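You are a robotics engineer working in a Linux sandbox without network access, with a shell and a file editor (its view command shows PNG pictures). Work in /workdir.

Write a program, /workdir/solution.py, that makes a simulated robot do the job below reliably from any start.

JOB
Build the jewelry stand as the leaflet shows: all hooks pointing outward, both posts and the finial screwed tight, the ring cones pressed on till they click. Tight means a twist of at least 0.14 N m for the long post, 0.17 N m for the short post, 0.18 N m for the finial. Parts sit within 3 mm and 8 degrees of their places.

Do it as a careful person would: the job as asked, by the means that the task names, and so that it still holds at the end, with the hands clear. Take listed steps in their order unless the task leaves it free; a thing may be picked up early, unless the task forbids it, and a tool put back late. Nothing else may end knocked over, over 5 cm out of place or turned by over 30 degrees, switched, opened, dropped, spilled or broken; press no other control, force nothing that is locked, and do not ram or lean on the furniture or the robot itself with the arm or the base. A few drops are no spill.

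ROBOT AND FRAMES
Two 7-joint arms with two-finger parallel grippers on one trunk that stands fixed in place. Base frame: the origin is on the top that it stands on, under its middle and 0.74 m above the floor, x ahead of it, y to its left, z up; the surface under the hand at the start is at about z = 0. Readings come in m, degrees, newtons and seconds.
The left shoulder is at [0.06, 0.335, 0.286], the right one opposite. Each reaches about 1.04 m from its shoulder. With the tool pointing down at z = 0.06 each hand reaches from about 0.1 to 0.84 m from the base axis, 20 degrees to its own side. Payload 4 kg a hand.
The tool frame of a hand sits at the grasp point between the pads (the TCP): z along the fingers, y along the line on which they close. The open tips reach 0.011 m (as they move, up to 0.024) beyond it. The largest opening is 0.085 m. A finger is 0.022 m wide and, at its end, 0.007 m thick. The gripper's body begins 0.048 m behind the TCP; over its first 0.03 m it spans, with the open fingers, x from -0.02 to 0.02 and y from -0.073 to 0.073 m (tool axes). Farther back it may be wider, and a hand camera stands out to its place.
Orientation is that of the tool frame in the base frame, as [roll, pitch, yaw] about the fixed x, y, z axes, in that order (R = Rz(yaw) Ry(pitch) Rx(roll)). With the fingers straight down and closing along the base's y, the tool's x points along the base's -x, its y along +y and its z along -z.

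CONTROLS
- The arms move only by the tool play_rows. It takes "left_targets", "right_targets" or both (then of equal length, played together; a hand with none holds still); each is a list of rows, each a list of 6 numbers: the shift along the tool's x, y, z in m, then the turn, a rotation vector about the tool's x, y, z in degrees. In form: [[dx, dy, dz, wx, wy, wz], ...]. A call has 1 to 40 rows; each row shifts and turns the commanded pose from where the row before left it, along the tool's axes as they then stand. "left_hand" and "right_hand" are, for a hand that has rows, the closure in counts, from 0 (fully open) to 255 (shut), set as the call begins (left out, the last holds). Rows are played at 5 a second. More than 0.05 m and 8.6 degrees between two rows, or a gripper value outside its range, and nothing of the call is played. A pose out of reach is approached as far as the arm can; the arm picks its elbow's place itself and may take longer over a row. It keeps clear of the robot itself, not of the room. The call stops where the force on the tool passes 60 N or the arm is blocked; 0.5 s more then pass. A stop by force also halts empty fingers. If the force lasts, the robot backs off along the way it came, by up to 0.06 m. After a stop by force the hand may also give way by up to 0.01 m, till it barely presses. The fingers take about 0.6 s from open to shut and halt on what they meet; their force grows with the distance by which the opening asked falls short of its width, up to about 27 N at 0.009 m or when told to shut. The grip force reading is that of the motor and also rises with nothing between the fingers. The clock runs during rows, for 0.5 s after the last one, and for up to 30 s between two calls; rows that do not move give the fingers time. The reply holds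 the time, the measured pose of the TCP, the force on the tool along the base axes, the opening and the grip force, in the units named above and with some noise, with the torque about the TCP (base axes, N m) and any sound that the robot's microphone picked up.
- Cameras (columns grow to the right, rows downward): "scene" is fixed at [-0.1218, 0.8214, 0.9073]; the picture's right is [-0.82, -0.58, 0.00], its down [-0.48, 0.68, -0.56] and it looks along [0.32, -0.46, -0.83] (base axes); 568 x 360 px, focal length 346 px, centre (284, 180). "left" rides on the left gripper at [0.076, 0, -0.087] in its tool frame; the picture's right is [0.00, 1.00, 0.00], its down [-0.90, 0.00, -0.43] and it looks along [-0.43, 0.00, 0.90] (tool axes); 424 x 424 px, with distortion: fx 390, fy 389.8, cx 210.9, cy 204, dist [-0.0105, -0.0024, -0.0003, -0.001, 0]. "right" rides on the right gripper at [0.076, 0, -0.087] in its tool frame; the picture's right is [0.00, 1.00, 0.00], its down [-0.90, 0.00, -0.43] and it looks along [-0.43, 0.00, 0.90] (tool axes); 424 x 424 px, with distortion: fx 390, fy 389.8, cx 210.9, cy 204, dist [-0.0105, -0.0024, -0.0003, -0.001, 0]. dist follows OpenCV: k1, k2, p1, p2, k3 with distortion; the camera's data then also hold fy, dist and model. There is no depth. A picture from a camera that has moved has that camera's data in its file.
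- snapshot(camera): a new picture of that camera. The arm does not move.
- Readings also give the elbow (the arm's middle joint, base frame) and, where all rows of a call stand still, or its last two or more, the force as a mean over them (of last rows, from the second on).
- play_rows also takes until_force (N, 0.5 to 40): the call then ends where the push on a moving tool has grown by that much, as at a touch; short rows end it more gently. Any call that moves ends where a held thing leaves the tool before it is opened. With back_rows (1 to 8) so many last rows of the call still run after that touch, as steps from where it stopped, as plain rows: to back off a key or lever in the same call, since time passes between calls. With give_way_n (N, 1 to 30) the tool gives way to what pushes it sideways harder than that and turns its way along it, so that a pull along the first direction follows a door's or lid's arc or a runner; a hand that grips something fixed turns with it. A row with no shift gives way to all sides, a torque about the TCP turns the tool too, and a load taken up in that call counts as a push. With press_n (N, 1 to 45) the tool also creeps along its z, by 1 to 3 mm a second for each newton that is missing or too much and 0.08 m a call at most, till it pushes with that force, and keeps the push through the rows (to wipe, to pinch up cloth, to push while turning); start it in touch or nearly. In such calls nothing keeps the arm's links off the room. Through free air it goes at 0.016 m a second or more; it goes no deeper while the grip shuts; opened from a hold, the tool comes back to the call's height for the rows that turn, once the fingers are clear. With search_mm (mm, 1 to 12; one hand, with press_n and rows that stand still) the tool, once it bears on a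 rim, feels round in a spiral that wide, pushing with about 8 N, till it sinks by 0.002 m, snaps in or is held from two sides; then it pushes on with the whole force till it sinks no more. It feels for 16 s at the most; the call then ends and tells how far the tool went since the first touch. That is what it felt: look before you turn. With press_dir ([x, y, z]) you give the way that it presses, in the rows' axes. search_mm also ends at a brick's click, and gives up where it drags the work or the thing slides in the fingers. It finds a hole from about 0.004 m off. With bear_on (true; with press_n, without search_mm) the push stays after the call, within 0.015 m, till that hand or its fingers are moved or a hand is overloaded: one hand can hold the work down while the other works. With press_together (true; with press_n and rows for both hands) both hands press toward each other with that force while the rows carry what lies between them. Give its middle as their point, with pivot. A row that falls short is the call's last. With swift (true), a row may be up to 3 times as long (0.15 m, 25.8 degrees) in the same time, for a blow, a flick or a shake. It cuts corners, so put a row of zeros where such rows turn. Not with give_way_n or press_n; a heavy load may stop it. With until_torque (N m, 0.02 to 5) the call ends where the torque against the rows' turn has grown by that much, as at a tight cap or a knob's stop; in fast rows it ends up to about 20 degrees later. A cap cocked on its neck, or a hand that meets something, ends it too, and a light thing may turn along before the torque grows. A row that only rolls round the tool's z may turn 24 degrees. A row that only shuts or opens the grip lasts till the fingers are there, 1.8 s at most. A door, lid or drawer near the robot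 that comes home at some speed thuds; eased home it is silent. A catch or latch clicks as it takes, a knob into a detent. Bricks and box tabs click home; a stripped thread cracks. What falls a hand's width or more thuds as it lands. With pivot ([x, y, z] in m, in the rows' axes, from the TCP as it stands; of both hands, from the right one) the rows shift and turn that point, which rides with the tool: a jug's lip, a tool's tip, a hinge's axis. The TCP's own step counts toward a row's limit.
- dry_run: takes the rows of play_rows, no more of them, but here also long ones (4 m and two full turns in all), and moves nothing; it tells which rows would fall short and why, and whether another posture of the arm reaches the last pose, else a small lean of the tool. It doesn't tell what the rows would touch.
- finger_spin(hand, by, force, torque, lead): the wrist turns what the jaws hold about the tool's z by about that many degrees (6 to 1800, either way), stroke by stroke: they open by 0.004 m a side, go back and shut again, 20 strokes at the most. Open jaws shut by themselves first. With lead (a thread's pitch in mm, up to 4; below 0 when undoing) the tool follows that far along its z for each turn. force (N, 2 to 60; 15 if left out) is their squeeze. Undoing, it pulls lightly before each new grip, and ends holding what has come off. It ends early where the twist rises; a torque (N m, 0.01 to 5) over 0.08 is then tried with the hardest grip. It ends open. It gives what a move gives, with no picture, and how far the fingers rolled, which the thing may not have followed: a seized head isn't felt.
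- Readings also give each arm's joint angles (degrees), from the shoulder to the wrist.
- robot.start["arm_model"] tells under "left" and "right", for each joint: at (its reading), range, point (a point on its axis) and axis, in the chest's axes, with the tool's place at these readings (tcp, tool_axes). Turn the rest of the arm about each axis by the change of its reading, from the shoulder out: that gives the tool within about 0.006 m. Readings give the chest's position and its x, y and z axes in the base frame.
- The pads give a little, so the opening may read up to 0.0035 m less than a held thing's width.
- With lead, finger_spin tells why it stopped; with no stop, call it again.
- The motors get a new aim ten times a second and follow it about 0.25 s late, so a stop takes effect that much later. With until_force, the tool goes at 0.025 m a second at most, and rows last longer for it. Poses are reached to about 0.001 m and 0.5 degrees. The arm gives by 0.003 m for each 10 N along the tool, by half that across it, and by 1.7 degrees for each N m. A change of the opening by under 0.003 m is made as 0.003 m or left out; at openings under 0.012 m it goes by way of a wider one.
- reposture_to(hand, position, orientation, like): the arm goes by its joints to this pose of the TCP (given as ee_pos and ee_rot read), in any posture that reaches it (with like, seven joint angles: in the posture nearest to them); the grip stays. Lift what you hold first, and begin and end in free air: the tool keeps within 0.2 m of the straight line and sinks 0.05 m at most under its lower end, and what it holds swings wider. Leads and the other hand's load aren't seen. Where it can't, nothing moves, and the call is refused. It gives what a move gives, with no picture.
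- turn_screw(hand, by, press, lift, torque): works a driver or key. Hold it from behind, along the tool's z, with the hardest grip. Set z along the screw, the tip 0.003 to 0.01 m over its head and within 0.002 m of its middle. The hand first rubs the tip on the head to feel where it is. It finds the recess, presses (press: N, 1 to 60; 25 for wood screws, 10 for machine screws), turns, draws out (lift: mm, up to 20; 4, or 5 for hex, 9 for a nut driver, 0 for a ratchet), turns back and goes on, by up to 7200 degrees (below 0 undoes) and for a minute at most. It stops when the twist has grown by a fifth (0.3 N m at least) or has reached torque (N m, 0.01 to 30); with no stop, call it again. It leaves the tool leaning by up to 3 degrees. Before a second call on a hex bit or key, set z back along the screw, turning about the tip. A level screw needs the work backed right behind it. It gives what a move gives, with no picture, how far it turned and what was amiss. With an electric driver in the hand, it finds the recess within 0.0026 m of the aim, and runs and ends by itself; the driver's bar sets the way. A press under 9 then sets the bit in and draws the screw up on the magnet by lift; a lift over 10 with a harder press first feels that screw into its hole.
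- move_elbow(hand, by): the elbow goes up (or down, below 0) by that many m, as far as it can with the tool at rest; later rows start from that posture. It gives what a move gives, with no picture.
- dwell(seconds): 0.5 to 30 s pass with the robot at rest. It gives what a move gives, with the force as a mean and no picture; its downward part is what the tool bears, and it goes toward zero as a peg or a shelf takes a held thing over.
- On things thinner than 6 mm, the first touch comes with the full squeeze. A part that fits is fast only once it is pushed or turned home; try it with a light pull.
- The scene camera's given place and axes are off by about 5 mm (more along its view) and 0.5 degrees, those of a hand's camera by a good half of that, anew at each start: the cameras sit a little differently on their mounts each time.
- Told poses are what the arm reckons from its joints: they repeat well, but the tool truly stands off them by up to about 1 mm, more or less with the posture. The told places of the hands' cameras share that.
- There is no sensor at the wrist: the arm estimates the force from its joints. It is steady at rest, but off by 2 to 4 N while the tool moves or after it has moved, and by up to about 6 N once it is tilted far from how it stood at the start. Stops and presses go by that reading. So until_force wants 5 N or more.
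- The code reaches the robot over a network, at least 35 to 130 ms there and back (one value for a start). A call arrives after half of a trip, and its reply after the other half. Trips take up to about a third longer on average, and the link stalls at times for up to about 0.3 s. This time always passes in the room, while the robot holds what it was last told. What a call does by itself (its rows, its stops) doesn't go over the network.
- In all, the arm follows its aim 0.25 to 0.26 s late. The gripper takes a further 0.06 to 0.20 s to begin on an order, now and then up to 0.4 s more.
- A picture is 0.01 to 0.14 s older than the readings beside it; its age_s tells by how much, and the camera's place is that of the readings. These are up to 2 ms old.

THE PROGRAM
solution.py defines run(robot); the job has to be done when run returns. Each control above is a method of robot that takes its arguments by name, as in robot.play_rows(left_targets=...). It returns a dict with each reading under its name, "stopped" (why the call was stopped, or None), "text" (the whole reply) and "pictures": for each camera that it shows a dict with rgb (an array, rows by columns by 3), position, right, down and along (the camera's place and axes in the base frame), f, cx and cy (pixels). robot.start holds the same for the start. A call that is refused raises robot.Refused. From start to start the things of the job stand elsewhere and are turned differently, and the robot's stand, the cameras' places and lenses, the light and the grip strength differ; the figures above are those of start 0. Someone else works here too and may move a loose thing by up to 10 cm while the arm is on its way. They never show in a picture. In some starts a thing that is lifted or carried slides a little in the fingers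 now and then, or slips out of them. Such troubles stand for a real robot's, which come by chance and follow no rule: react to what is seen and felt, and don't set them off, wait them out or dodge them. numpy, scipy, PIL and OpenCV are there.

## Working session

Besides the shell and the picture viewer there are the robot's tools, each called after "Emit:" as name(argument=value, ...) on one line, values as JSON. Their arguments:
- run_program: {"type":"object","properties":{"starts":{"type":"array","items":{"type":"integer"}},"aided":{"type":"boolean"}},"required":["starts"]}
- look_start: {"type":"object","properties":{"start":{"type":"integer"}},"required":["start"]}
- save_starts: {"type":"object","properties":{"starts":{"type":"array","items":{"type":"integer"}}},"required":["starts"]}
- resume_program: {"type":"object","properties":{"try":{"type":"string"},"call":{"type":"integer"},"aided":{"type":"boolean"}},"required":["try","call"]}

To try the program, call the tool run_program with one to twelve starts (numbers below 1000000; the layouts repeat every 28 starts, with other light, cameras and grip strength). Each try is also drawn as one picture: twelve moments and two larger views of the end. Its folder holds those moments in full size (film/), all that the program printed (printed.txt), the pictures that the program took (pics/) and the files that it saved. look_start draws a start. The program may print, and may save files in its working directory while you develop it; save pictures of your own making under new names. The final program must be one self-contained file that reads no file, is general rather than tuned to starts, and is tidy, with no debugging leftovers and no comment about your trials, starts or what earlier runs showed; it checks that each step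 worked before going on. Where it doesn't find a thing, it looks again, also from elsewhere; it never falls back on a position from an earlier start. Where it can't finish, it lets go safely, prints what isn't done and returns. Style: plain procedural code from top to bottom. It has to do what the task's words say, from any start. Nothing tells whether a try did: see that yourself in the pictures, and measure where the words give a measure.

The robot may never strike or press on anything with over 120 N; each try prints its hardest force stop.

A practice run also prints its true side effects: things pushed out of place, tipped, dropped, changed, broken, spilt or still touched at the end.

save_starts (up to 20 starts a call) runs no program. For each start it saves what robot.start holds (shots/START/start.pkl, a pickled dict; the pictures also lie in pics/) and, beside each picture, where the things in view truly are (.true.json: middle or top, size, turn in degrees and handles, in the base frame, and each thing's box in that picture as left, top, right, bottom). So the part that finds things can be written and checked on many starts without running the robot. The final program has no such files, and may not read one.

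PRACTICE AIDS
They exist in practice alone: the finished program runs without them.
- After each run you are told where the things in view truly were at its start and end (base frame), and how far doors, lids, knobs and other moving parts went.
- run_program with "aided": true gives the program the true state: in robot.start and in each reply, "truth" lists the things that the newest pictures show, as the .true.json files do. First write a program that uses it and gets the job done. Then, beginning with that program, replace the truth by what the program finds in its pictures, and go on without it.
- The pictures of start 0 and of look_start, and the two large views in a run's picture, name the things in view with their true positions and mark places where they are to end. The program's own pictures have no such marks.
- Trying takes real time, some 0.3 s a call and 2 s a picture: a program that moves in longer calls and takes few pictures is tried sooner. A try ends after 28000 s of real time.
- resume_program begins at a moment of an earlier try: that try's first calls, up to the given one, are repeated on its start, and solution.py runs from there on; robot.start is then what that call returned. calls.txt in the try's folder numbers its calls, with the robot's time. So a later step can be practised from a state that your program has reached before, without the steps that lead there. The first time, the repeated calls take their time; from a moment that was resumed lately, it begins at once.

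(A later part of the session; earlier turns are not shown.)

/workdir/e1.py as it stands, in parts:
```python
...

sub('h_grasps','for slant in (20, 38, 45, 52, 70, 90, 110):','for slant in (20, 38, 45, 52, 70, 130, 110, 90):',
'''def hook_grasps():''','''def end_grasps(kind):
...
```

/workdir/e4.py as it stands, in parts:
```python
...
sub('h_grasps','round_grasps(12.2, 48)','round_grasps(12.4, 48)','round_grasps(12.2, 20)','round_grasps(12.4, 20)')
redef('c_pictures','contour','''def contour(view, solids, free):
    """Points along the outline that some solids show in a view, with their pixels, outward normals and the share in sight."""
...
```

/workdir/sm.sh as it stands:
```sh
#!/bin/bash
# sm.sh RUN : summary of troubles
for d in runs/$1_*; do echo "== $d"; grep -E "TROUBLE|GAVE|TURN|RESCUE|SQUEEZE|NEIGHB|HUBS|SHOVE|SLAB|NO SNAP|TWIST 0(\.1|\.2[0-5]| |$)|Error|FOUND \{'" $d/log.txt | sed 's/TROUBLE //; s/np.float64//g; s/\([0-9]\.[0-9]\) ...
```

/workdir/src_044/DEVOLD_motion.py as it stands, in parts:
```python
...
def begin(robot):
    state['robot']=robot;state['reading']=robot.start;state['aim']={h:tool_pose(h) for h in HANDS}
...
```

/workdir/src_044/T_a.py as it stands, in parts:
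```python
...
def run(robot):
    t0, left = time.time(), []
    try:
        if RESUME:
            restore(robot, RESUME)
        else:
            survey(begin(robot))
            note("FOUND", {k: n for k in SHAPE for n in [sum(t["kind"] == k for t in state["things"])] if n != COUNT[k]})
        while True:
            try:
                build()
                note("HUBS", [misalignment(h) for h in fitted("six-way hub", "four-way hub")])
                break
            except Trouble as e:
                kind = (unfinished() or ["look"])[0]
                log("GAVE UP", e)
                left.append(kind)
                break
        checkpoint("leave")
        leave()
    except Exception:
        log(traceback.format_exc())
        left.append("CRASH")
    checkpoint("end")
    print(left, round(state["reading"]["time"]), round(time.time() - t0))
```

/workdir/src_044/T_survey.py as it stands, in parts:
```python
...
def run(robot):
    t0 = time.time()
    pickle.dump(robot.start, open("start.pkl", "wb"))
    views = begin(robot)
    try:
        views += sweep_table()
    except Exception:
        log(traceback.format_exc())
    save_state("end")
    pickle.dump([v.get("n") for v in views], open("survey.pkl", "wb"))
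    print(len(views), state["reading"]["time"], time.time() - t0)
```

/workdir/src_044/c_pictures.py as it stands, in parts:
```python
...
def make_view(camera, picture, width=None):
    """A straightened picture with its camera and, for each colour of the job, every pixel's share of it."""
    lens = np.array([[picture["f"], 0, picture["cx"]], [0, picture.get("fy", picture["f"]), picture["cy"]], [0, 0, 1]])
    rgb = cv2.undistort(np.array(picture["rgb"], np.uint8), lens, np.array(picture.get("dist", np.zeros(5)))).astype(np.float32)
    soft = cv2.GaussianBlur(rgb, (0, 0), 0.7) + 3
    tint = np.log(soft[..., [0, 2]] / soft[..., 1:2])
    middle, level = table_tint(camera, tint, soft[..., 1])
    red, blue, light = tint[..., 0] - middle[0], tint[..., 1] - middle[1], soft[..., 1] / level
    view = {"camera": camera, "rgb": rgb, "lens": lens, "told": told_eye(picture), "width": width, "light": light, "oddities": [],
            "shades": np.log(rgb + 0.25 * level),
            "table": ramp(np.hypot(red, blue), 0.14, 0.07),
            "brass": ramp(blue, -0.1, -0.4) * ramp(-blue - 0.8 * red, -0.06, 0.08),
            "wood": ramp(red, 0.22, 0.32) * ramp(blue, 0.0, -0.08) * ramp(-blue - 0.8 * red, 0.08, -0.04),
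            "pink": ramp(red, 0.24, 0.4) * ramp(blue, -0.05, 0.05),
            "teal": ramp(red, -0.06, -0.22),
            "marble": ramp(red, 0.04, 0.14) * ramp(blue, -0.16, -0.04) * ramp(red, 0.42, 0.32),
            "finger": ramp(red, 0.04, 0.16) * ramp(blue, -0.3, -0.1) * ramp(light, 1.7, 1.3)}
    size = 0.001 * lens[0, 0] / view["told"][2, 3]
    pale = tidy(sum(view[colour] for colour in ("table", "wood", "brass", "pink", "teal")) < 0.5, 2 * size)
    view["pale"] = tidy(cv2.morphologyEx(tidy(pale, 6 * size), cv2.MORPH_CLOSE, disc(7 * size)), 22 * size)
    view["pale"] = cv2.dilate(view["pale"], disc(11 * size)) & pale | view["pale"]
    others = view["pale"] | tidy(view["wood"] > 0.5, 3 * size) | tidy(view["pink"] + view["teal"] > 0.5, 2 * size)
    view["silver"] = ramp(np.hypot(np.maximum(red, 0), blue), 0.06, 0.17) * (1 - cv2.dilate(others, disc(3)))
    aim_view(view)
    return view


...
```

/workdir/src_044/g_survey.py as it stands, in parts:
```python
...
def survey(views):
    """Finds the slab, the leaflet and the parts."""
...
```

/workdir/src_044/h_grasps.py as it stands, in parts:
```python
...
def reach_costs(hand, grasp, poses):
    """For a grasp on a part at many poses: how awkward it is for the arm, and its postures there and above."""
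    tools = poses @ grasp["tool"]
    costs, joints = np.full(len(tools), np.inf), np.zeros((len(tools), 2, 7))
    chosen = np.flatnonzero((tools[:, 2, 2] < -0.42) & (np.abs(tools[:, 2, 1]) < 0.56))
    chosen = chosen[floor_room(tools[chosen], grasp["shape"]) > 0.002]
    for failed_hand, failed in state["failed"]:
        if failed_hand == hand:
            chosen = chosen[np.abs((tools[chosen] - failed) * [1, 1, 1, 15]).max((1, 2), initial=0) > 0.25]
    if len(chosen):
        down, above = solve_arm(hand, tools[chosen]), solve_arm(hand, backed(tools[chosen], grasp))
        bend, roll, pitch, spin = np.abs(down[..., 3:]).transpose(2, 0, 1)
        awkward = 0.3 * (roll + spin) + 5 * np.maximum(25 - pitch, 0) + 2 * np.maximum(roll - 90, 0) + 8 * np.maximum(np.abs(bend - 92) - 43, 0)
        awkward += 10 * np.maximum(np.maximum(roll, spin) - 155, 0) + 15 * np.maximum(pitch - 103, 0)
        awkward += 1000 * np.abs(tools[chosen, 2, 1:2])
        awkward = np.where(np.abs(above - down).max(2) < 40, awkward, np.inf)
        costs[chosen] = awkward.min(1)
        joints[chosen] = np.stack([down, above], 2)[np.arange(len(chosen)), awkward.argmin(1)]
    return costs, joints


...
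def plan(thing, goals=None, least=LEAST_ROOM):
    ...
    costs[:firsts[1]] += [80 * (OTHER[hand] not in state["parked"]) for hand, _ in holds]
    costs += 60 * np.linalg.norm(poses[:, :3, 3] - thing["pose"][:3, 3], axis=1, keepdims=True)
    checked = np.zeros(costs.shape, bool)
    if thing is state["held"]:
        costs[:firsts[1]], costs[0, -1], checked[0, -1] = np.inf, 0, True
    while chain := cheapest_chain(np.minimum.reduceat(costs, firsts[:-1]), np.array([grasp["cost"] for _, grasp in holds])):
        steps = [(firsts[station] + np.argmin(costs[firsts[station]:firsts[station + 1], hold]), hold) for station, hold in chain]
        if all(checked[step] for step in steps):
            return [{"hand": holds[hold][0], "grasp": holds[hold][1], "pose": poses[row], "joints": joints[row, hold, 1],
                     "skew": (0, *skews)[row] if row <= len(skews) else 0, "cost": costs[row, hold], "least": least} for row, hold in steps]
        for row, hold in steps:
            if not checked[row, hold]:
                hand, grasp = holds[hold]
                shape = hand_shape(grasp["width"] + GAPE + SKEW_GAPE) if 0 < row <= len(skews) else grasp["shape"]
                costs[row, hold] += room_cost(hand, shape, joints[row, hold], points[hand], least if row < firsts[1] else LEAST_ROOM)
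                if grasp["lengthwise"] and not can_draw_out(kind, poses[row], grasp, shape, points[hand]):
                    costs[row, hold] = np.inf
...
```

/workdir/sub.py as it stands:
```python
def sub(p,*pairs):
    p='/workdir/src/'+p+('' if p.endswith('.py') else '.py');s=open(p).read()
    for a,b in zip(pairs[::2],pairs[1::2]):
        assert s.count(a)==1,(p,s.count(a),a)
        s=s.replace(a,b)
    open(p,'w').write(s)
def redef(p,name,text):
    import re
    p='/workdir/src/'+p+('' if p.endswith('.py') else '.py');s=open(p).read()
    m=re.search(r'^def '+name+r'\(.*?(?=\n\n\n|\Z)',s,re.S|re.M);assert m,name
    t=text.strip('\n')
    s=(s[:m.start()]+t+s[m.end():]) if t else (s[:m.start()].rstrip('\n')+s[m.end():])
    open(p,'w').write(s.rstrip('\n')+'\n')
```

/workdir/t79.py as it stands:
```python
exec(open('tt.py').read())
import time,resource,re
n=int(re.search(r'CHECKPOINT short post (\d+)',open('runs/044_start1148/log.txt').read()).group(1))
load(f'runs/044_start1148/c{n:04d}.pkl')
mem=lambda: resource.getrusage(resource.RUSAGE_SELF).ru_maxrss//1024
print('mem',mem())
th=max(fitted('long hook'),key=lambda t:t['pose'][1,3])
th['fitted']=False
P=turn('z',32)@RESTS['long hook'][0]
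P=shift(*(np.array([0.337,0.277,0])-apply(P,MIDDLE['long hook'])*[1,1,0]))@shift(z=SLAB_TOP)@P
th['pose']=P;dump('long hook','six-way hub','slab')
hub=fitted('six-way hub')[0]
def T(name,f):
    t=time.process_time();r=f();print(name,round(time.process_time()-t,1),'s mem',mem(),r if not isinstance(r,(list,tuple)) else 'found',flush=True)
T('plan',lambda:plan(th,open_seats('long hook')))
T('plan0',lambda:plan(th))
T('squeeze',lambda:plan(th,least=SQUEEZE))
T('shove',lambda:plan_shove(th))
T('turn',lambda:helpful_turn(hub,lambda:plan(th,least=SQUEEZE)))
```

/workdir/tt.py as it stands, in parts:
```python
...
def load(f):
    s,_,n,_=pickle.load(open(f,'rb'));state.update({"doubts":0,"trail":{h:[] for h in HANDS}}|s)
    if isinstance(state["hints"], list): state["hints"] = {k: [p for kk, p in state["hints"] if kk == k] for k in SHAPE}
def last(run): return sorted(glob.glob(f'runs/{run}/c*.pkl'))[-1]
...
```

View /workdir/tmp/a.png

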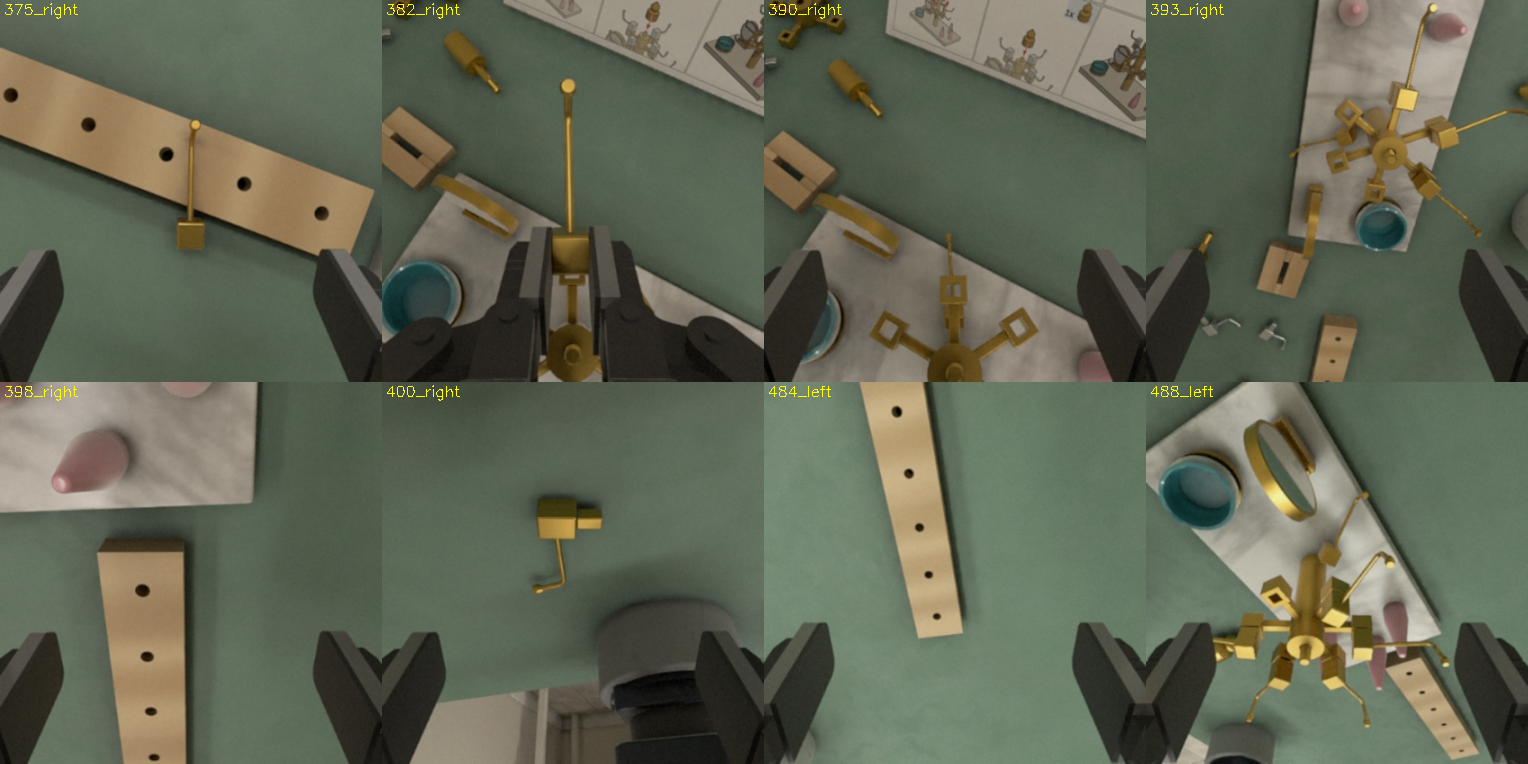

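```bash
cd /workdir && grep -n '"rgb"' src/[a-z]_*.py | cut -c1-140; cat > e10.py <<'E'
from sub import *
sub('k_run','''    views = begin(robot)
    try:
        survey(views)
''','''    try:
        survey(begin(robot))
''')
sub('c_pictures','np.zeros(5)))).astype(np.float32)','np.zeros(5))))','cv2.GaussianBlur(rgb, (0, 0), 0.7)','cv2.GaussianBlur(rgb.astype(np.float32), (0, 0), 0.7)',
 'np.log(rgb + 0.25 * level)','np.log(rgb + 0.25 * level, dtype=np.float32)')
sub('h_grasps','np.zeros((len(tools), 2, 7))','np.zeros((len(tools), 2, 7), np.float32)','"joints": joints[row, hold, 1],','"joints": joints[row, hold, 1].astype(float),')
E
python e10.py; python t79.py | tail -5; cat > t80.py <<'E'
exec(open('tt.py').read())
load(last('044_start1148'))
r=pickle.load(open('runs/044_start1148/v005.pkl','rb'))
v=make_view(r['hand'],r['picture'],r['width'])
print({k:(str(a.dtype),round(a.nbytes/1e6,1)) for k,a in v.items() if isinstance(a,np.ndarray) and a.nbytes>1e4}, sum(a.nbytes for a in v.values() if isinstance(a,np.ndarray))/1e6)
E
python t80.py
cat > solution.py <<'E'
import time
def run(robot):
    robot.dwell(seconds=0.5)
    t=time.monotonic()
    while time.monotonic()-t<480: pass
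    print(robot.dwell(seconds=0.5)["time"])
E
```

```text
src/c_pictures.py:38:    rgb = cv2.undistort(np.array(picture["rgb"], np.uint8), lens, np.array(picture.get("dist", np.zeros(5)))).astype(np
src/c_pictures.py:43:    view = {"camera": camera, "rgb": rgb, "lens": lens, "told": told_eye(picture), "width": width, "light": light, "odd
src/c_pictures.py:66:    view["free"] = np.ones(view["rgb"].shape[:2], np.uint8)
src/c_pictures.py:171:    colours = sample(view["rgb"], pixels[:, None] + (rough[:, None] + fine)[..., None] * normals[:, None])
plan 1.1 s mem 112 None
plan0 1.3 s mem 132 None
squeeze 7.0 s mem 173 found
shove 20.2 s mem 173 found
turn 8.5 s mem 173 -27.49432663818395
{'rgb': ('uint8', 0.5), 'light': ('float32', 0.7), 'shades': ('float32', 2.2), 'table': ('float32', 0.7), 'brass': ('float32', 0.7), 'wood': ('float32', 0.7), 'pink': ('float32', 0.7), 'teal': ('float32', 0.7), 'marble': ('float32', 0.7), 'finger': ('float32', 0.7), 'pale': ('uint8', 0.2), 'silver': ('float32', 0.7), 'free': ('uint8', 0.2), 'slab': ('uint8', 0.2), 'metal': ('float32', 0.7)} 10.427464
```

Emit:
run_program(starts=[1148], aided=true)

```text
start 1148: the program ran to its end; ended at 32 s after 2 calls; force stops 0; side effects: none; picture: runs/047_start1148/film.png
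truly, at the start (base frame, m): marble slab middle [0.29, 0.25, 0.016], turned -90.0 degrees; earring dish middle [0.132, 0.675, 0.013], turned -169.0 degrees; two-sided mirror middle [0.369, 0.499, 0.041], turned -87.0 degrees; six-way hub middle [0.461, 0.276, 0.013], turned -48.0 degrees; long hook middle [0.39, -0.034, 0.007], turned -126.0 degrees; long hook middle [0.508, 0.093, 0.007], turned 133.0 degrees; long hook middle [0.065, 0.239, 0.007], turned 159.0 degrees; long hook middle [0.411, -0.163, 0.007], turned 1.0 degrees; long hook middle [0.222, -0.179, 0.007], turned -167.0 degrees; long hook middle [0.126, 0.15, 0.007], turned -42.0 degrees; four-way hub middle [0.471, 0.625, 0.013], turned 163.0 degrees; short hook middle [0.339, 0.62, 0.007], turned 101.0 degrees; short hook middle [0.244, 0.452, 0.007], turned -80.0 degrees; short hook middle [0.591, 0.5, 0.007], turned -21.0 degrees; ring cone middle [0.243, 0.037, 0.008], turned -134.0 degrees; ring cone middle [0.163, 0.281, 0.008], turned 9.0 degrees
truly, at the end (base frame, m): marble slab middle [0.29, 0.25, 0.016], turned -90.0 degrees; earring dish middle [0.132, 0.675, 0.013], turned -169.0 degrees; two-sided mirror middle [0.369, 0.499, 0.041], turned -87.0 degrees; six-way hub middle [0.461, 0.276, 0.013], turned -48.0 degrees; long hook middle [0.39, -0.034, 0.007], turned -126.0 degrees; long hook middle [0.508, 0.093, 0.007], turned 133.0 degrees; long hook middle [0.065, 0.239, 0.007], turned 159.0 degrees; long hook middle [0.411, -0.163, 0.007], turned 1.0 degrees; long hook middle [0.222, -0.179, 0.007], turned -167.0 degrees; long hook middle [0.126, 0.15, 0.007], turned -42.0 degrees; four-way hub middle [0.471, 0.625, 0.013], turned 163.0 degrees; short hook middle [0.339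, 0.62, 0.007], turned 101.0 degrees; short hook middle [0.244, 0.452, 0.007], turned -80.0 degrees; short hook middle [0.591, 0.5, 0.007], turned -21.0 degrees; ring cone middle [0.243, 0.037, 0.008], turned -134.0 degrees; ring cone middle [0.163, 0.281, 0.008], turned 9.0 degrees
32.1
```

Emit:
run_program(starts=[2017,1149,1151,1155,1157,1158,1159,1161,1163,1167,1173], aided=true)

```text
start 2017: the program ran to its end; ended at 2110 s after 750 calls; force stops 0; side effects: none; picture: runs/048_start2017/film.png
truly, at the start (base frame, m): marble slab middle [0.29, 0.25, 0.016], turned -90.0 degrees; earring dish middle [0.422, 0.292, 0.013], turned -12.0 degrees; two-sided mirror middle [0.361, 0.458, 0.041], turned -99.0 degrees; six-way hub middle [0.453, 0.01, 0.013], turned -70.0 degrees; long hook middle [0.166, -0.244, 0.007], turned -89.0 degrees; long hook middle [0.158, 0.261, 0.007], turned 105.0 degrees; long hook middle [0.311, -0.018, 0.02], turned -163.0 degrees; long hook middle [0.118, 0.034, 0.007], turned 159.0 degrees; long hook middle [0.365, -0.107, 0.007], turned 93.0 degrees; four-way hub middle [0.531, 0.571, 0.013], turned -84.0 degrees; short hook middle [0.357, 0.574, 0.007], turned 151.0 degrees; short hook middle [0.435, 0.562, 0.007], turned -145.0 degrees; short hook middle [0.38, 0.693, 0.007], turned -169.0 degrees; ring cone middle [0.486, 0.211, 0.008], turned 154.0 degrees; ring cone middle [0.056, 0.207, 0.008], turned 7.0 degrees; ring cone middle [0.504, -0.115, 0.008], turned 113.0 degrees
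truly, at the end (base frame, m): marble slab middle [0.29, 0.25, 0.016], turned -90.0 degrees; earring dish middle [0.262, 0.359, 0.031], turned -3.0 degrees; two-sided mirror middle [0.336, 0.35, 0.059], turned -90.0 degrees; six-way hub middle [0.29, 0.25, 0.101], turned -29.0 degrees; long hook middle [0.347, 0.284, 0.108], turned 29.0 degrees; long hook middle [0.291, 0.184, 0.108], turned -89.0 degrees; long hook middle [0.232, 0.283, 0.106], turned 151.0 degrees; long hook middle [0.289, 0.317, 0.106], turned 91.0 degrees; long hook middle [0.348, 0.218, 0.108], turned -29.0 degrees; long hook middle [0.233, 0.216, 0.108], turned -149.0 degrees; four-way hub middle [0.29, 0.25, 0.167], turned -88.0 degrees; short hook middle [0.234, 0.248, 0.174], turned -179.0 degrees; short hook middle [0.346, 0.252, 0.174], turned 2.0 degrees; short hook middle [0.288, 0.305, 0.174], turned 92.0 degrees; short hook middle [0.292, 0.194, 0.174], turned -89.0 degrees; ring cone middle [0.29, 0.125, 0.047], turned -96.0 degrees
[] 2110 2685 308 MB

start 1149: the program ran to its end; ended at 2195 s after 779 calls; force stops 0; side effects: none; picture: runs/048_start1149/film.png
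truly, at the start (base frame, m): marble slab middle [0.29, 0.25, 0.016], turned -90.0 degrees; earring dish middle [0.422, 0.292, 0.013], turned -12.0 degrees; two-sided mirror middle [0.361, 0.459, 0.041], turned -99.0 degrees; six-way hub middle [0.453, 0.01, 0.013], turned -70.0 degrees; long hook middle [0.158, 0.261, 0.007], turned 105.0 degrees; long hook middle [0.366, -0.278, 0.007], turned 108.0 degrees; long hook middle [0.311, -0.017, 0.02], turned -163.0 degrees; long hook middle [0.118, 0.034, 0.007], turned 159.0 degrees; long hook middle [0.365, -0.107, 0.007], turned 93.0 degrees; four-way hub middle [0.53, 0.572, 0.013], turned -84.0 degrees; short hook middle [0.356, 0.575, 0.007], turned 151.0 degrees; short hook middle [0.435, 0.563, 0.007], turned -145.0 degrees; short hook middle [0.379, 0.693, 0.007], turned -169.0 degrees; ring cone middle [0.486, 0.211, 0.008], turned 154.0 degrees; ring cone middle [0.504, -0.115, 0.008], turned 113.0 degrees; long post middle [0.403, 0.149, 0.054], turned -57.0 degrees
truly, at the end (base frame, m): marble slab middle [0.29, 0.25, 0.016], turned -90.0 degrees; earring dish middle [0.262, 0.358, 0.031], turned 14.0 degrees; two-sided mirror middle [0.336, 0.35, 0.059], turned -90.0 degrees; six-way hub middle [0.29, 0.251, 0.101], turned -31.0 degrees; long hook middle [0.348, 0.283, 0.108], turned 29.0 degrees; long hook middle [0.289, 0.184, 0.108], turned -91.0 degrees; long hook middle [0.347, 0.216, 0.106], turned -31.0 degrees; long hook middle [0.291, 0.318, 0.106], turned 89.0 degrees; long hook middle [0.234, 0.285, 0.108], turned 149.0 degrees; long hook middle [0.233, 0.219, 0.108], turned -151.0 degrees; four-way hub middle [0.29, 0.25, 0.167], turned -88.0 degrees; short hook middle [0.346,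 0.251, 0.174], turned 1.0 degrees; short hook middle [0.289, 0.306, 0.174], turned 91.0 degrees; short hook middle [0.234, 0.249, 0.174], turned 180.0 degrees; short hook middle [0.292, 0.194, 0.174], turned -89.0 degrees; ring cone middle [0.29, 0.125, 0.047], turned -19.0 degrees
[] 2195 2721 284 MB

start 1151: the program ran to its end; ended at 2387 s after 875 calls; force stops 0; side effects: none; picture: runs/048_start1151/film.png
truly, at the start (base frame, m): marble slab middle [0.356, 0.068, 0.016], turned 4.0 degrees; six-way hub middle [0.463, -0.167, 0.013], turned -87.0 degrees; long hook middle [0.494, -0.311, 0.007], turned 73.0 degrees; long hook middle [0.234, -0.397, 0.007], turned -74.0 degrees; long hook middle [0.553, -0.224, 0.007], turned 1.0 degrees; long hook middle [0.353, -0.316, 0.007], turned 2.0 degrees; long hook middle [0.361, -0.237, 0.009], turned -49.0 degrees; four-way hub middle [0.543, 0.358, 0.013], turned -173.0 degrees; short hook middle [0.143, 0.03, 0.007], turned -130.0 degrees; ring cone middle [0.176, -0.301, 0.008], turned -121.0 degrees; ring cone middle [0.452, -0.064, 0.008], turned -75.0 degrees; long post middle [0.336, -0.116, 0.054], turned -58.0 degrees; short post middle [0.108, 0.242, 0.013], turned 3.0 degrees; finial middle [0.255, -0.061, 0.014], turned 31.0 degrees; leaflet middle [0.632, 0.063, 0.133], turned -87.0 degrees; long hook holder middle [0.267, -0.297, 0.01], turned -86.0 degrees
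truly, at the end (base frame, m): marble slab middle [0.356, 0.068, 0.016], turned 4.0 degrees; earring dish middle [0.25, 0.034, 0.031], turned -87.0 degrees; two-sided mirror middle [0.254, 0.108, 0.059], turned -176.0 degrees; six-way hub middle [0.356, 0.068, 0.101], turned -59.0 degrees; long hook middle [0.289, 0.067, 0.106], turned -179.0 degrees; long hook middle [0.322, 0.124, 0.108], turned 121.0 degrees; long hook middle [0.423, 0.069, 0.106], turned 1.0 degrees; long hook middle [0.39, 0.011, 0.108], turned -59.0 degrees; long hook middle [0.323, 0.011, 0.108], turned -119.0 degrees; long hook middle [0.389, 0.126, 0.106], turned 61.0 degrees; four-way hub middle [0.357, 0.068, 0.167], turned 94.0 degrees; short hook middle [0.412, 0.071, 0.174], turned 4.0 degrees; short hook middle [0.301, 0.064, 0.174], turned -176.0 degrees; short hook middle [0.353, 0.123, 0.174], turned 94.0 degrees; short hook middle [0.36, 0.012, 0.174], turned -86.0 degrees; ring cone middle [0.444, 0.114, 0.047], turned 91.0 degrees
[] 2387 3025 319 MB

start 1155: the program ran to its end; ended at 2148 s after 796 calls; force stops 0; side effects: none; picture: runs/048_start1155/film.png
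truly, at the start (base frame, m): marble slab middle [0.24, 0.1, 0.016], turned -90.0 degrees; two-sided mirror middle [0.428, 0.22, 0.041], turned -71.0 degrees; six-way hub middle [0.457, -0.257, 0.013], turned 73.0 degrees; long hook middle [0.178, -0.362, 0.007], turned -100.0 degrees; long hook middle [0.189, -0.445, 0.007], turned -157.0 degrees; long hook middle [0.351, -0.306, 0.007], turned -100.0 degrees; long hook middle [0.512, -0.153, 0.007], turned -54.0 degrees; long hook middle [0.115, -0.109, 0.007], turned -178.0 degrees; long hook middle [0.368, -0.378, 0.007], turned -73.0 degrees; four-way hub middle [0.508, 0.469, 0.013], turned -72.0 degrees; short hook middle [0.348, 0.465, 0.007], turned 156.0 degrees; short hook middle [0.347, 0.365, 0.007], turned -146.0 degrees; short hook middle [0.182, 0.31, 0.007], turned 134.0 degrees; short hook middle [0.263, 0.3, 0.007], turned -69.0 degrees; ring cone middle [0.369, -0.089, 0.008], turned -30.0 degrees; long post middle [0.348, 0.04, 0.054], turned -74.0 degrees
truly, at the end (base frame, m): marble slab middle [0.24, 0.1, 0.016], turned -90.0 degrees; earring dish middle [0.212, 0.208, 0.031], turned 85.0 degrees; two-sided mirror middle [0.286, 0.199, 0.059], turned -90.0 degrees; six-way hub middle [0.24, 0.1, 0.101], turned 150.0 degrees; long hook middle [0.184, 0.134, 0.108], turned 148.0 degrees; long hook middle [0.24, 0.033, 0.106], turned -90.0 degrees; long hook middle [0.298, 0.066, 0.106], turned -30.0 degrees; long hook middle [0.297, 0.133, 0.108], turned 32.0 degrees; long hook middle [0.183, 0.067, 0.108], turned -150.0 degrees; long hook middle [0.241, 0.165, 0.108], turned 90.0 degrees; four-way hub middle [0.24, 0.1, 0.167], turned 180.0 degrees; short hook middle [0.296, 0.1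, 0.174], turned 0.0 degrees; short hook middle [0.185, 0.101, 0.174], turned 180.0 degrees; short hook middle [0.24, 0.044, 0.174], turned -91.0 degrees; short hook middle [0.241, 0.156, 0.174], turned 90.0 degrees; ring cone middle [0.2, 0.01, 0.047], turned -70.0 degrees
[] 2148 2741 330 MB

start 1157: the program ran to its end; ended at 2235 s after 797 calls; force stops 0; side effects: none; picture: runs/048_start1157/film.png
truly, at the start (base frame, m): marble slab middle [0.29, -0.15, 0.016], turned -90.0 degrees; earring dish middle [0.193, 0.08, 0.013], turned -102.0 degrees; two-sided mirror middle [0.308, 0.07, 0.041], turned -62.0 degrees; six-way hub middle [0.462, -0.349, 0.013], turned 40.0 degrees; long hook middle [0.341, -0.601, 0.009], turned -103.0 degrees; long hook middle [0.421, -0.469, 0.007], turned 25.0 degrees; long hook middle [0.256, -0.459, 0.007], turned 93.0 degrees; long hook middle [0.229, -0.341, 0.007], turned 112.0 degrees; long hook middle [0.179, -0.651, 0.007], turned 87.0 degrees; long hook middle [0.064, -0.457, 0.007], turned 76.0 degrees; four-way hub middle [0.448, 0.092, 0.013], turned 98.0 degrees; short hook middle [0.368, 0.213, 0.007], turned -63.0 degrees; short hook middle [0.178, 0.333, 0.007], turned 146.0 degrees; short hook middle [0.18, 0.005, 0.007], turned -108.0 degrees; ring cone middle [0.098, -0.539, 0.008], turned -76.0 degrees; ring cone middle [0.396, -0.54, 0.008], turned 137.0 degrees
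truly, at the end (base frame, m): marble slab middle [0.29, -0.15, 0.016], turned -90.0 degrees; earring dish middle [0.262, -0.042, 0.031], turned -71.0 degrees; two-sided mirror middle [0.336, -0.05, 0.059], turned -90.0 degrees; six-way hub middle [0.29, -0.15, 0.101], turned 92.0 degrees; long hook middle [0.347, -0.182, 0.108], turned -29.0 degrees; long hook middle [0.234, -0.184, 0.108], turned -149.0 degrees; long hook middle [0.231, -0.118, 0.106], turned 152.0 degrees; long hook middle [0.288, -0.083, 0.106], turned 92.0 degrees; long hook middle [0.346, -0.115, 0.108], turned 32.0 degrees; long hook middle [0.291, -0.216, 0.108], turned -88.0 degrees; four-way hub middle [0.29, -0.15, 0.167], turned 92.0 degrees; short hook middle [0.346, -0.148, 0.174], turned 2.0 degrees; short hook middle [0.234, -0.152, 0.174], turned -178.0 degrees; short hook middle [0.288, -0.094, 0.174], turned 93.0 degrees; short hook middle [0.292, -0.206, 0.174], turned -88.0 degrees; ring cone middle [0.25, -0.24, 0.047], turned 99.0 degrees
[] 2235 2769 342 MB

start 1158: the program ran to its end; ended at 2690 s after 984 calls; force stops 0; side effects: none; picture: runs/048_start1158/film.png
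truly, at the start (base frame, m): marble slab middle [0.24, 0.0, 0.016], turned -90.0 degrees; earring dish middle [0.536, 0.275, 0.013], turned -109.0 degrees; six-way hub middle [0.416, -0.305, 0.013], turned -85.0 degrees; long hook middle [0.454, 0.114, 0.007], turned 75.0 degrees; long hook middle [0.304, -0.335, 0.007], turned -84.0 degrees; long hook middle [0.116, -0.109, 0.007], turned -8.0 degrees; long hook middle [0.193, -0.241, 0.007], turned 113.0 degrees; long hook middle [0.24, -0.502, 0.007], turned -105.0 degrees; long hook middle [0.182, -0.391, 0.007], turned 121.0 degrees; four-way hub middle [0.415, 0.215, 0.013], turned -90.0 degrees; short hook middle [-0.007, 0.237, 0.007], turned -45.0 degrees; short hook middle [0.358, 0.133, 0.007], turned -67.0 degrees; short hook middle [0.123, 0.169, 0.007], turned -160.0 degrees; short hook middle [0.21, 0.535, 0.007], turned -17.0 degrees; ring cone middle [0.4, -0.015, 0.008], turned -47.0 degrees; ring cone middle [0.39, -0.19, 0.008], turned 131.0 degrees
truly, at the end (base frame, m): marble slab middle [0.24, 0.0, 0.016], turned -90.0 degrees; earring dish middle [0.212, 0.108, 0.031], turned -139.0 degrees; two-sided mirror middle [0.286, 0.1, 0.059], turned -90.0 degrees; six-way hub middle [0.24, 0.0, 0.101], turned -30.0 degrees; long hook middle [0.298, -0.033, 0.108], turned -30.0 degrees; long hook middle [0.24, 0.066, 0.108], turned 89.0 degrees; long hook middle [0.182, 0.033, 0.106], turned 150.0 degrees; long hook middle [0.183, -0.034, 0.108], turned -149.0 degrees; long hook middle [0.298, 0.033, 0.106], turned 30.0 degrees; long hook middle [0.24, -0.067, 0.107], turned -90.0 degrees; four-way hub middle [0.24, 0.0, 0.167], turned -91.0 degrees; short hook middle [0.24, -0.056, 0.174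], turned -90.0 degrees; short hook middle [0.185, 0.001, 0.174], turned 178.0 degrees; short hook middle [0.242, 0.056, 0.174], turned 88.0 degrees; short hook middle [0.296, -0.001, 0.174], turned -2.0 degrees; ring cone middle [0.28, -0.09, 0.047], turned -67.0 degrees
[] 2690 3342 330 MB

start 1159: the program ran to its end; ended at 2247 s after 845 calls; force stops 0; side effects: none; picture: runs/048_start1159/film.png
truly, at the start (base frame, m): marble slab middle [0.31, -0.055, 0.016], turned -90.0 degrees; earring dish middle [0.147, 0.089, 0.013], turned 34.0 degrees; six-way hub middle [0.457, -0.293, 0.013], turned -93.0 degrees; long hook middle [0.126, -0.188, 0.007], turned -55.0 degrees; long hook middle [0.508, -0.519, 0.007], turned 175.0 degrees; long hook middle [0.193, -0.164, 0.007], turned 100.0 degrees; long hook middle [0.487, -0.198, 0.007], turned 177.0 degrees; long hook middle [0.504, -0.406, 0.007], turned 89.0 degrees; long hook middle [0.325, -0.589, 0.007], turned 44.0 degrees; four-way hub middle [0.464, -0.026, 0.013], turned -174.0 degrees; short hook middle [0.351, 0.313, 0.007], turned 15.0 degrees; short hook middle [0.366, 0.445, 0.007], turned 14.0 degrees; short hook middle [0.433, 0.312, 0.007], turned -121.0 degrees; short hook middle [0.568, 0.169, 0.007], turned 132.0 degrees; ring cone middle [0.488, -0.119, 0.008], turned -123.0 degrees; ring cone middle [0.372, -0.297, 0.008], turned 88.0 degrees
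truly, at the end (base frame, m): marble slab middle [0.309, -0.055, 0.016], turned -90.0 degrees; earring dish middle [0.281, 0.053, 0.031], turned -15.0 degrees; two-sided mirror middle [0.355, 0.045, 0.059], turned -90.0 degrees; six-way hub middle [0.31, -0.056, 0.101], turned -90.0 degrees; long hook middle [0.309, 0.01, 0.108], turned 91.0 degrees; long hook middle [0.31, -0.121, 0.108], turned -90.0 degrees; long hook middle [0.252, -0.023, 0.106], turned 150.0 degrees; long hook middle [0.367, -0.088, 0.108], turned -29.0 degrees; long hook middle [0.367, -0.023, 0.108], turned 30.0 degrees; long hook middle [0.252, -0.089, 0.106], turned -150.0 degrees; four-way hub middle [0.309, -0.055, 0.167], turned 179.0 degrees; short hook middle [0.31, 0.001, 0.174], turned 88.0 degrees; short hook middle [0.365, -0.055, 0.174], turned -1.0 degrees; short hook middle [0.309, -0.111, 0.174], turned -91.0 degrees; short hook middle [0.253, -0.054, 0.174], turned 179.0 degrees; ring cone middle [0.35, -0.145, 0.047], turned -38.0 degrees
[] 2247 2793 365 MB

start 1161: the program ran to its end; ended at 2275 s after 800 calls; force stops 0; side effects: none; picture: runs/048_start1161/film.png
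truly, at the start (base frame, m): marble slab middle [0.382, 0.254, 0.016], turned -135.0 degrees; earring dish middle [0.359, 0.456, 0.013], turned 11.0 degrees; two-sided mirror middle [0.601, 0.359, 0.041], turned -140.0 degrees; six-way hub middle [0.351, 0.004, 0.013], turned -138.0 degrees; long hook middle [0.526, 0.134, 0.007], turned -75.0 degrees; long hook middle [0.183, 0.086, 0.007], turned 7.0 degrees; long hook middle [0.121, -0.083, 0.007], turned 50.0 degrees; long hook middle [0.226, -0.196, 0.007], turned -35.0 degrees; long hook middle [0.274, -0.058, 0.007], turned -113.0 degrees; four-way hub middle [0.661, 0.273, 0.013], turned -46.0 degrees; short hook middle [0.719, 0.449, 0.007], turned -46.0 degrees; short hook middle [0.531, 0.584, 0.007], turned -165.0 degrees; short hook middle [0.457, 0.474, 0.007], turned -52.0 degrees; short hook middle [0.64, 0.49, 0.007], turned 79.0 degrees; ring cone middle [0.449, 0.172, 0.008], turned 180.0 degrees; ring cone middle [0.016, 0.109, 0.008], turned -21.0 degrees
truly, at the end (base frame, m): marble slab middle [0.382, 0.253, 0.016], turned -135.0 degrees; earring dish middle [0.438, 0.35, 0.031], turned -24.0 degrees; two-sided mirror middle [0.484, 0.291, 0.059], turned -135.0 degrees; six-way hub middle [0.381, 0.253, 0.101], turned -136.0 degrees; long hook middle [0.397, 0.188, 0.106], turned -76.0 degrees; long hook middle [0.365, 0.318, 0.106], turned 104.0 degrees; long hook middle [0.334, 0.206, 0.106], turned -136.0 degrees; long hook middle [0.318, 0.27, 0.108], turned 164.0 degrees; long hook middle [0.429, 0.299, 0.106], turned 44.0 degrees; long hook middle [0.445, 0.235, 0.108], turned -15.0 degrees; four-way hub middle [0.382, 0.253, 0.167], turned -45.0 degrees; short hook middle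 [0.343, 0.213, 0.174], turned -135.0 degrees; short hook middle [0.421, 0.214, 0.174], turned -45.0 degrees; short hook middle [0.342, 0.292, 0.174], turned 137.0 degrees; short hook middle [0.422, 0.293, 0.174], turned 45.0 degrees; ring cone middle [0.346, 0.161, 0.047], turned -6.0 degrees
[] 2275 2935 318 MB

start 1163: the program ran to its end; ended at 2219 s after 789 calls; force stops 0; side effects: none; picture: runs/048_start1163/film.png
truly, at the start (base frame, m): marble slab middle [0.289, 0.26, 0.016], turned -90.0 degrees; earring dish middle [0.562, 0.584, 0.013], turned -79.0 degrees; two-sided mirror middle [0.315, 0.466, 0.041], turned -90.0 degrees; six-way hub middle [0.449, 0.021, 0.013], turned -170.0 degrees; long hook middle [0.239, 0.004, 0.007], turned 169.0 degrees; long hook middle [0.134, -0.081, 0.007], turned -22.0 degrees; long hook middle [0.5, -0.176, 0.007], turned -36.0 degrees; long hook middle [0.133, 0.063, 0.007], turned 71.0 degrees; long hook middle [0.575, -0.012, 0.007], turned -3.0 degrees; four-way hub middle [0.451, 0.337, 0.013], turned -50.0 degrees; short hook middle [0.472, 0.661, 0.007], turned -170.0 degrees; short hook middle [0.35, 0.71, 0.007], turned 119.0 degrees; short hook middle [0.096, 0.416, 0.007], turned -29.0 degrees; short hook middle [0.426, 0.586, 0.007], turned 71.0 degrees; ring cone middle [0.386, -0.072, 0.008], turned 24.0 degrees; ring cone middle [0.129, -0.042, 0.008], turned -116.0 degrees
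truly, at the end (base frame, m): marble slab middle [0.289, 0.259, 0.016], turned -90.0 degrees; earring dish middle [0.262, 0.368, 0.031], turned -70.0 degrees; two-sided mirror middle [0.335, 0.36, 0.059], turned -90.0 degrees; six-way hub middle [0.289, 0.26, 0.101], turned -152.0 degrees; long hook middle [0.291, 0.326, 0.108], turned 88.0 degrees; long hook middle [0.347, 0.291, 0.108], turned 28.0 degrees; long hook middle [0.345, 0.225, 0.108], turned -32.0 degrees; long hook middle [0.231, 0.228, 0.108], turned -150.0 degrees; long hook middle [0.287, 0.194, 0.108], turned -92.0 degrees; long hook middle [0.233, 0.294, 0.108], turned 149.0 degrees; four-way hub middle [0.289, 0.259, 0.167], turned -96.0 degrees; short hook middle [0.284, 0.203, 0.174], turned -95.0 degrees; short hook middle [0.345, 0.253, 0.174], turned -7.0 degrees; short hook middle [0.296, 0.314, 0.174], turned 83.0 degrees; short hook middle [0.234, 0.264, 0.174], turned 175.0 degrees; ring cone middle [0.248, 0.17, 0.047], turned 36.0 degrees
[] 2220 2765 307 MB

start 1167: the program ran to its end; ended at 2529 s after 886 calls; force stops 0; side effects: none; picture: runs/048_start1167/film.png
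truly, at the start (base frame, m): marble slab middle [0.24, 0.1, 0.016], turned -90.0 degrees; earring dish middle [0.302, 0.475, 0.013], turned 169.0 degrees; two-sided mirror middle [0.332, 0.339, 0.041], turned -94.0 degrees; six-way hub middle [0.407, 0.093, 0.013], turned -150.0 degrees; long hook middle [0.338, -0.111, 0.007], turned 54.0 degrees; long hook middle [0.424, -0.186, 0.007], turned 121.0 degrees; long hook middle [0.07, -0.22, 0.007], turned 45.0 degrees; long hook middle [0.123, -0.017, 0.007], turned -78.0 degrees; long hook middle [0.17, -0.232, 0.007], turned 2.0 degrees; long hook middle [0.345, -0.344, 0.007], turned 29.0 degrees; four-way hub middle [0.459, 0.344, 0.013], turned 144.0 degrees; short hook middle [0.009, 0.412, 0.007], turned -1.0 degrees; short hook middle [0.203, 0.304, 0.007], turned 118.0 degrees; short hook middle [0.071, 0.234, 0.007], turned 33.0 degrees; ring cone middle [0.117, 0.071, 0.008], turned -128.0 degrees; ring cone middle [0.068, -0.108, 0.008], turned -157.0 degrees
truly, at the end (base frame, m): marble slab middle [0.24, 0.1, 0.016], turned -90.0 degrees; earring dish middle [0.212, 0.208, 0.031], turned 86.0 degrees; two-sided mirror middle [0.286, 0.2, 0.059], turned -90.0 degrees; six-way hub middle [0.239, 0.1, 0.101], turned -148.0 degrees; long hook middle [0.241, 0.034, 0.108], turned -88.0 degrees; long hook middle [0.18, 0.132, 0.106], turned 152.0 degrees; long hook middle [0.182, 0.066, 0.106], turned -148.0 degrees; long hook middle [0.295, 0.134, 0.108], turned 31.0 degrees; long hook middle [0.298, 0.069, 0.106], turned -28.0 degrees; long hook middle [0.237, 0.167, 0.106], turned 92.0 degrees; four-way hub middle [0.24, 0.1, 0.167], turned 89.0 degrees; short hook middle [0.24, 0.155, 0.174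], turned 89.0 degrees; short hook middle [0.239, 0.044, 0.174], turned -91.0 degrees; short hook middle [0.184, 0.1, 0.174], turned 180.0 degrees; short hook middle [0.296, 0.099, 0.174], turned 1.0 degrees; ring cone middle [0.2, 0.01, 0.047], turned 59.0 degrees
[] 2530 3265 330 MB

start 1173: the program ran to its end; ended at 2518 s after 924 calls; force stops 0; side effects: none; picture: runs/048_start1173/film.png
truly, at the start (base frame, m): marble slab middle [0.279, -0.053, 0.016], turned -91.0 degrees; two-sided mirror middle [0.285, 0.155, 0.041], turned -72.0 degrees; six-way hub middle [0.461, -0.277, 0.013], turned -75.0 degrees; long hook middle [0.493, -0.039, 0.007], turned -106.0 degrees; long hook middle [0.14, -0.46, 0.007], turned 51.0 degrees; long hook middle [0.448, -0.589, 0.007], turned 122.0 degrees; long hook middle [0.111, -0.45, 0.007], turned -150.0 degrees; long hook middle [0.272, -0.337, 0.007], turned 97.0 degrees; long hook middle [0.392, -0.385, 0.007], turned 40.0 degrees; four-way hub middle [0.453, 0.331, 0.013], turned 12.0 degrees; short hook middle [0.391, 0.454, 0.007], turned 81.0 degrees; short hook middle [0.466, 0.041, 0.007], turned -17.0 degrees; short hook middle [0.387, 0.155, 0.007], turned 4.0 degrees; ring cone middle [0.141, -0.3, 0.008], turned 155.0 degrees; ring cone middle [0.226, -0.433, 0.008], turned -64.0 degrees; ring cone middle [0.487, -0.408, 0.008], turned 174.0 degrees
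truly, at the end (base frame, m): marble slab middle [0.279, -0.053, 0.016], turned -91.0 degrees; earring dish middle [0.254, 0.056, 0.031], turned -2.0 degrees; six-way hub middle [0.279, -0.054, 0.101], turned -95.0 degrees; long hook middle [0.273, -0.12, 0.106], turned -95.0 degrees; long hook middle [0.338, -0.025, 0.108], turned 26.0 degrees; long hook middle [0.332, -0.091, 0.108], turned -35.0 degrees; long hook middle [0.218, -0.082, 0.106], turned -155.0 degrees; long hook middle [0.224, -0.016, 0.106], turned 146.0 degrees; four-way hub middle [0.279, -0.053, 0.167], turned -88.0 degrees; short hook middle [0.335, -0.051, 0.174], turned 2.0 degrees; short hook middle [0.281, -0.109, 0.174], turned -88.0 degrees; short hook middle [0.277, 0.003, 0.174], turned 91.0 degrees; short hook middle [0.223, -0.055, 0.174], turned -178.0 degrees; ring cone middle [0.276, -0.178, 0.047], turned 29.0 degrees; ring cone middle [0.317, -0.144, 0.047], turned 30.0 degrees; ring cone middle [0.237, -0.142, 0.047], turned 146.0 degrees
[] 2518 3051 342 MB
```

```bash
cd /workdir; cp -r src src_048; W=650 ./sm.sh 048; python t56.py 048; echo; grep -h "TWIST" runs/04[48]_*/log.txt | awk '{print $3}' | sort | uniq -c; grep -c "NO SNAP" runs/04[48]_*/log.txt | grep -v ":0"; cat t56.py; grep -n "ALIGN\|TURN\|HUBS\|TWIST" runs/048_start1163/log.txt
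```

```text
== runs/048_start1149
58 FOUND {'long hook': 5} | 58 RESCUE long hook [0.1 0.2 0.007 ] 19.546 | 836 long hook lies otherwise than expected | 836 RESCUE long hook [0.3 0.0 0.0] 354.6 | 858 long hook does not look as expected | 1059 there was no way to fit a long hook | 1059 SQUEEZE long hook 717.6 | 1085 long hook does not look as expected | 1097 there was no way to fit a long hook | 1114 long hook does not look as expected | 1155 there was no way to fit a long hook | 1155 SQUEEZE long hook 592.7 | 1193 long hook does not look as expected | 1760 TURN 5.7 | 2189 HUBS [(-1.4), (0.7)] | 

== runs/048_start1151
197 cone slipped out of fingers | 869 long hook slipped out of fingers | 1207 there was no way to fit a long hook | 1226 SQUEEZE long hook 1011.9 | 1266 there was no way to fit a long hook | 1326 TURN -2.7 | 1363 short post does not look as expected | 1651 four-way hub slipped out of fingers | 1907 short hook sits badly in fingers | 1907 there is nowhere to put short hook | 1969 TURN 7.4 | 2378 HUBS [(0.4), (-2.2)] | 

== runs/048_start1155
172 dish sits badly in fingers | 723 long hook slipped out of fingers | 1212 TURN 1.7 | 1655 RESCUE finial [0.4 0.2 0.0] 856.9 | 1669 finial is not where it was | 1739 TURN 7.7 | 2142 HUBS [(0.2), (0.4)] | 

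== runs/048_start1157
779 long hook slipped out of fingers | 1052 TURN -4.4 | 1442 short hook slipped out of fingers | 1500 left arm finds no clear way | 1691 short hook is not where it was | 1746 short hook slipped out of fingers | 1825 TURN 8.2 | 2227 HUBS [(-0.9), (-2.0)] | 

== runs/048_start1158
97 RESCUE short hook [0.3 0.1 0.007 ] 91.4 | 155 RESCUE finial [0.1 0.0 0.0] 354.2 | 1229 there is no room to grip long hook | 1438 there was no way to fit a long hook | 1438 SQUEEZE long hook 987.4 | 1492 there was no way to fit a long hook | 2291 TURN 1.6 | 2681 HUBS [(1.0), (-0.4)] | 

== runs/048_start1159
138 mirror slipped out of fingers | 754 six-way hub slipped out of fingers | 1075 long hook slipped out of fingers | 1206 TURN -8.0 | 1807 TURN 5.7 | 1851 finial slipped out of fingers | 1875 finial does not look as expected | 2240 HUBS [(0.8), (-0.2)] | 

== runs/048_start1161
1182 long hook lies otherwise than expected | 1221 TURN 3.9 | 1744 there was no way to fit a short hook | 1758 SQUEEZE short hook 594.6 | 1809 there was no way to fit a short hook | 1864 TURN 11.0 | 2270 HUBS [(1.0), (-0.3)] | 

== runs/048_start1163
143 dish is not where it was | 153 dish lies otherwise than expected | 253 cone does not look as expected | 1167 TURN -7.9 | 1610 RESCUE finial [0.3 0.4 0.0] 903.6 | 1626 finial is not where it was | 1631 there was no way to fit a short hook | 1662 left arm finds no clear way | 1662 SQUEEZE short hook 314.4 | 1704 there was no way to fit a short hook | 1774 short hook lies otherwise than expected | 1819 TURN 6.1 | 2213 HUBS [(5.3), (-1.1)] | 

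== runs/048_start1167
156 dish is not where it was | 1183 there was no way to fit a long hook | 1183 SQUEEZE long hook 668.0 | 1228 there was no way to fit a long hook | 1315 TURN -7.1 | 1695 short hook slipped out of fingers | 1886 short hook is not where it was | 1952 right arm finds no clear way | 2091 TURN 11.9 | 2207 finial slipped out of fingers | 2520 HUBS [(-0.5), (0.6)] | 

== runs/048_start1173
89 RESCUE finial [ 0.1 -0.0  0.0] 21.8 | 416 cone was not gripped well | 429 cone is not where it was | 434 there was no way to fit a cone | 461 left arm finds no clear way | 537 a cone was missing | 560 there was no way to fit a cone | 639 a cone was missing | 671 there was no way to fit a cone | 671 SQUEEZE cone 316.1 | 711 there was no way to fit a cone | 1386 TURN 1.2 | 1808 short hook slipped out of fingers | 1825 short hook is not where it was | 1960 right arm finds no clear way | 2041 short hook does not look as expected | 2094 TURN 7.328 | 2176 finial slipped out of fingers | 2508 HUBS [(1.7), (-3.8)] | 

== runs/048_start2017
110 RESCUE long hook [0.1 0.2 0.007 ] 19.2 | 1045 there was no way to fit a long hook | 1045 RESCUE short post [0.3 0.0 0.0] 1025.4 | 1076 short post does not look as expected | 1096 long hook does not look as expected | 1671 TURN 6.371 | 2104 HUBS [(-1.7), (0.7)] | 

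048_start1149 -1.0 2.0 | 048_start1151 -3.0 0.0 | 048_start1155 0.0 0.0 | 048_start1157 2.0 2.0 | 048_start1158 0.0 -1.0 | 048_start1159 0.0 -1.0 | 048_start1161 -1.0 0.0 | 048_start1163 -2.0 -6.0 | 048_start1167 2.0 -1.0 | 048_start1173 -4.0 3.0 | 048_start2017 1.0 2.0 | 
     68 0.26
# final truth of each run
import glob,pickle,sys,numpy as np
def wrap(d,p): return (d+p/2)%p-p/2
for d in sorted(sum([glob.glob(f'runs/{a}_*') for a in sys.argv[1:]],[])):
    T={}
    for f in sorted(glob.glob(d+'/v*.pkl'))[-6:]:
        for t in pickle.load(open(f,'rb'))['truth'] or []: T[t['name']]=t
    try: print(d[5:],wrap(T['six-way hub']['yaw']-T['marble slab']['yaw'],60),wrap(T['four-way hub']['yaw']-T['marble slab']['yaw'],90),end=' | ')
    except KeyError: pass
419:  755.0 TWIST 0.26
756: 1167.0 ALIGN -7.9952
757: 1167.0 TURN -7.9952
794: 1194.0 ALIGN -0.3394
890: 1440.9 TWIST 0.26
1184: 1819.1 ALIGN 6.1514
1185: 1819.1 TURN 6.1514
1217: 1847.8 ALIGN -0.0167
1337: 2187.5 TWIST 0.26
1394: 2213.7 HUBS [np.float64(5.342388445525188), np.float64(-1.1332284812745286)]
```

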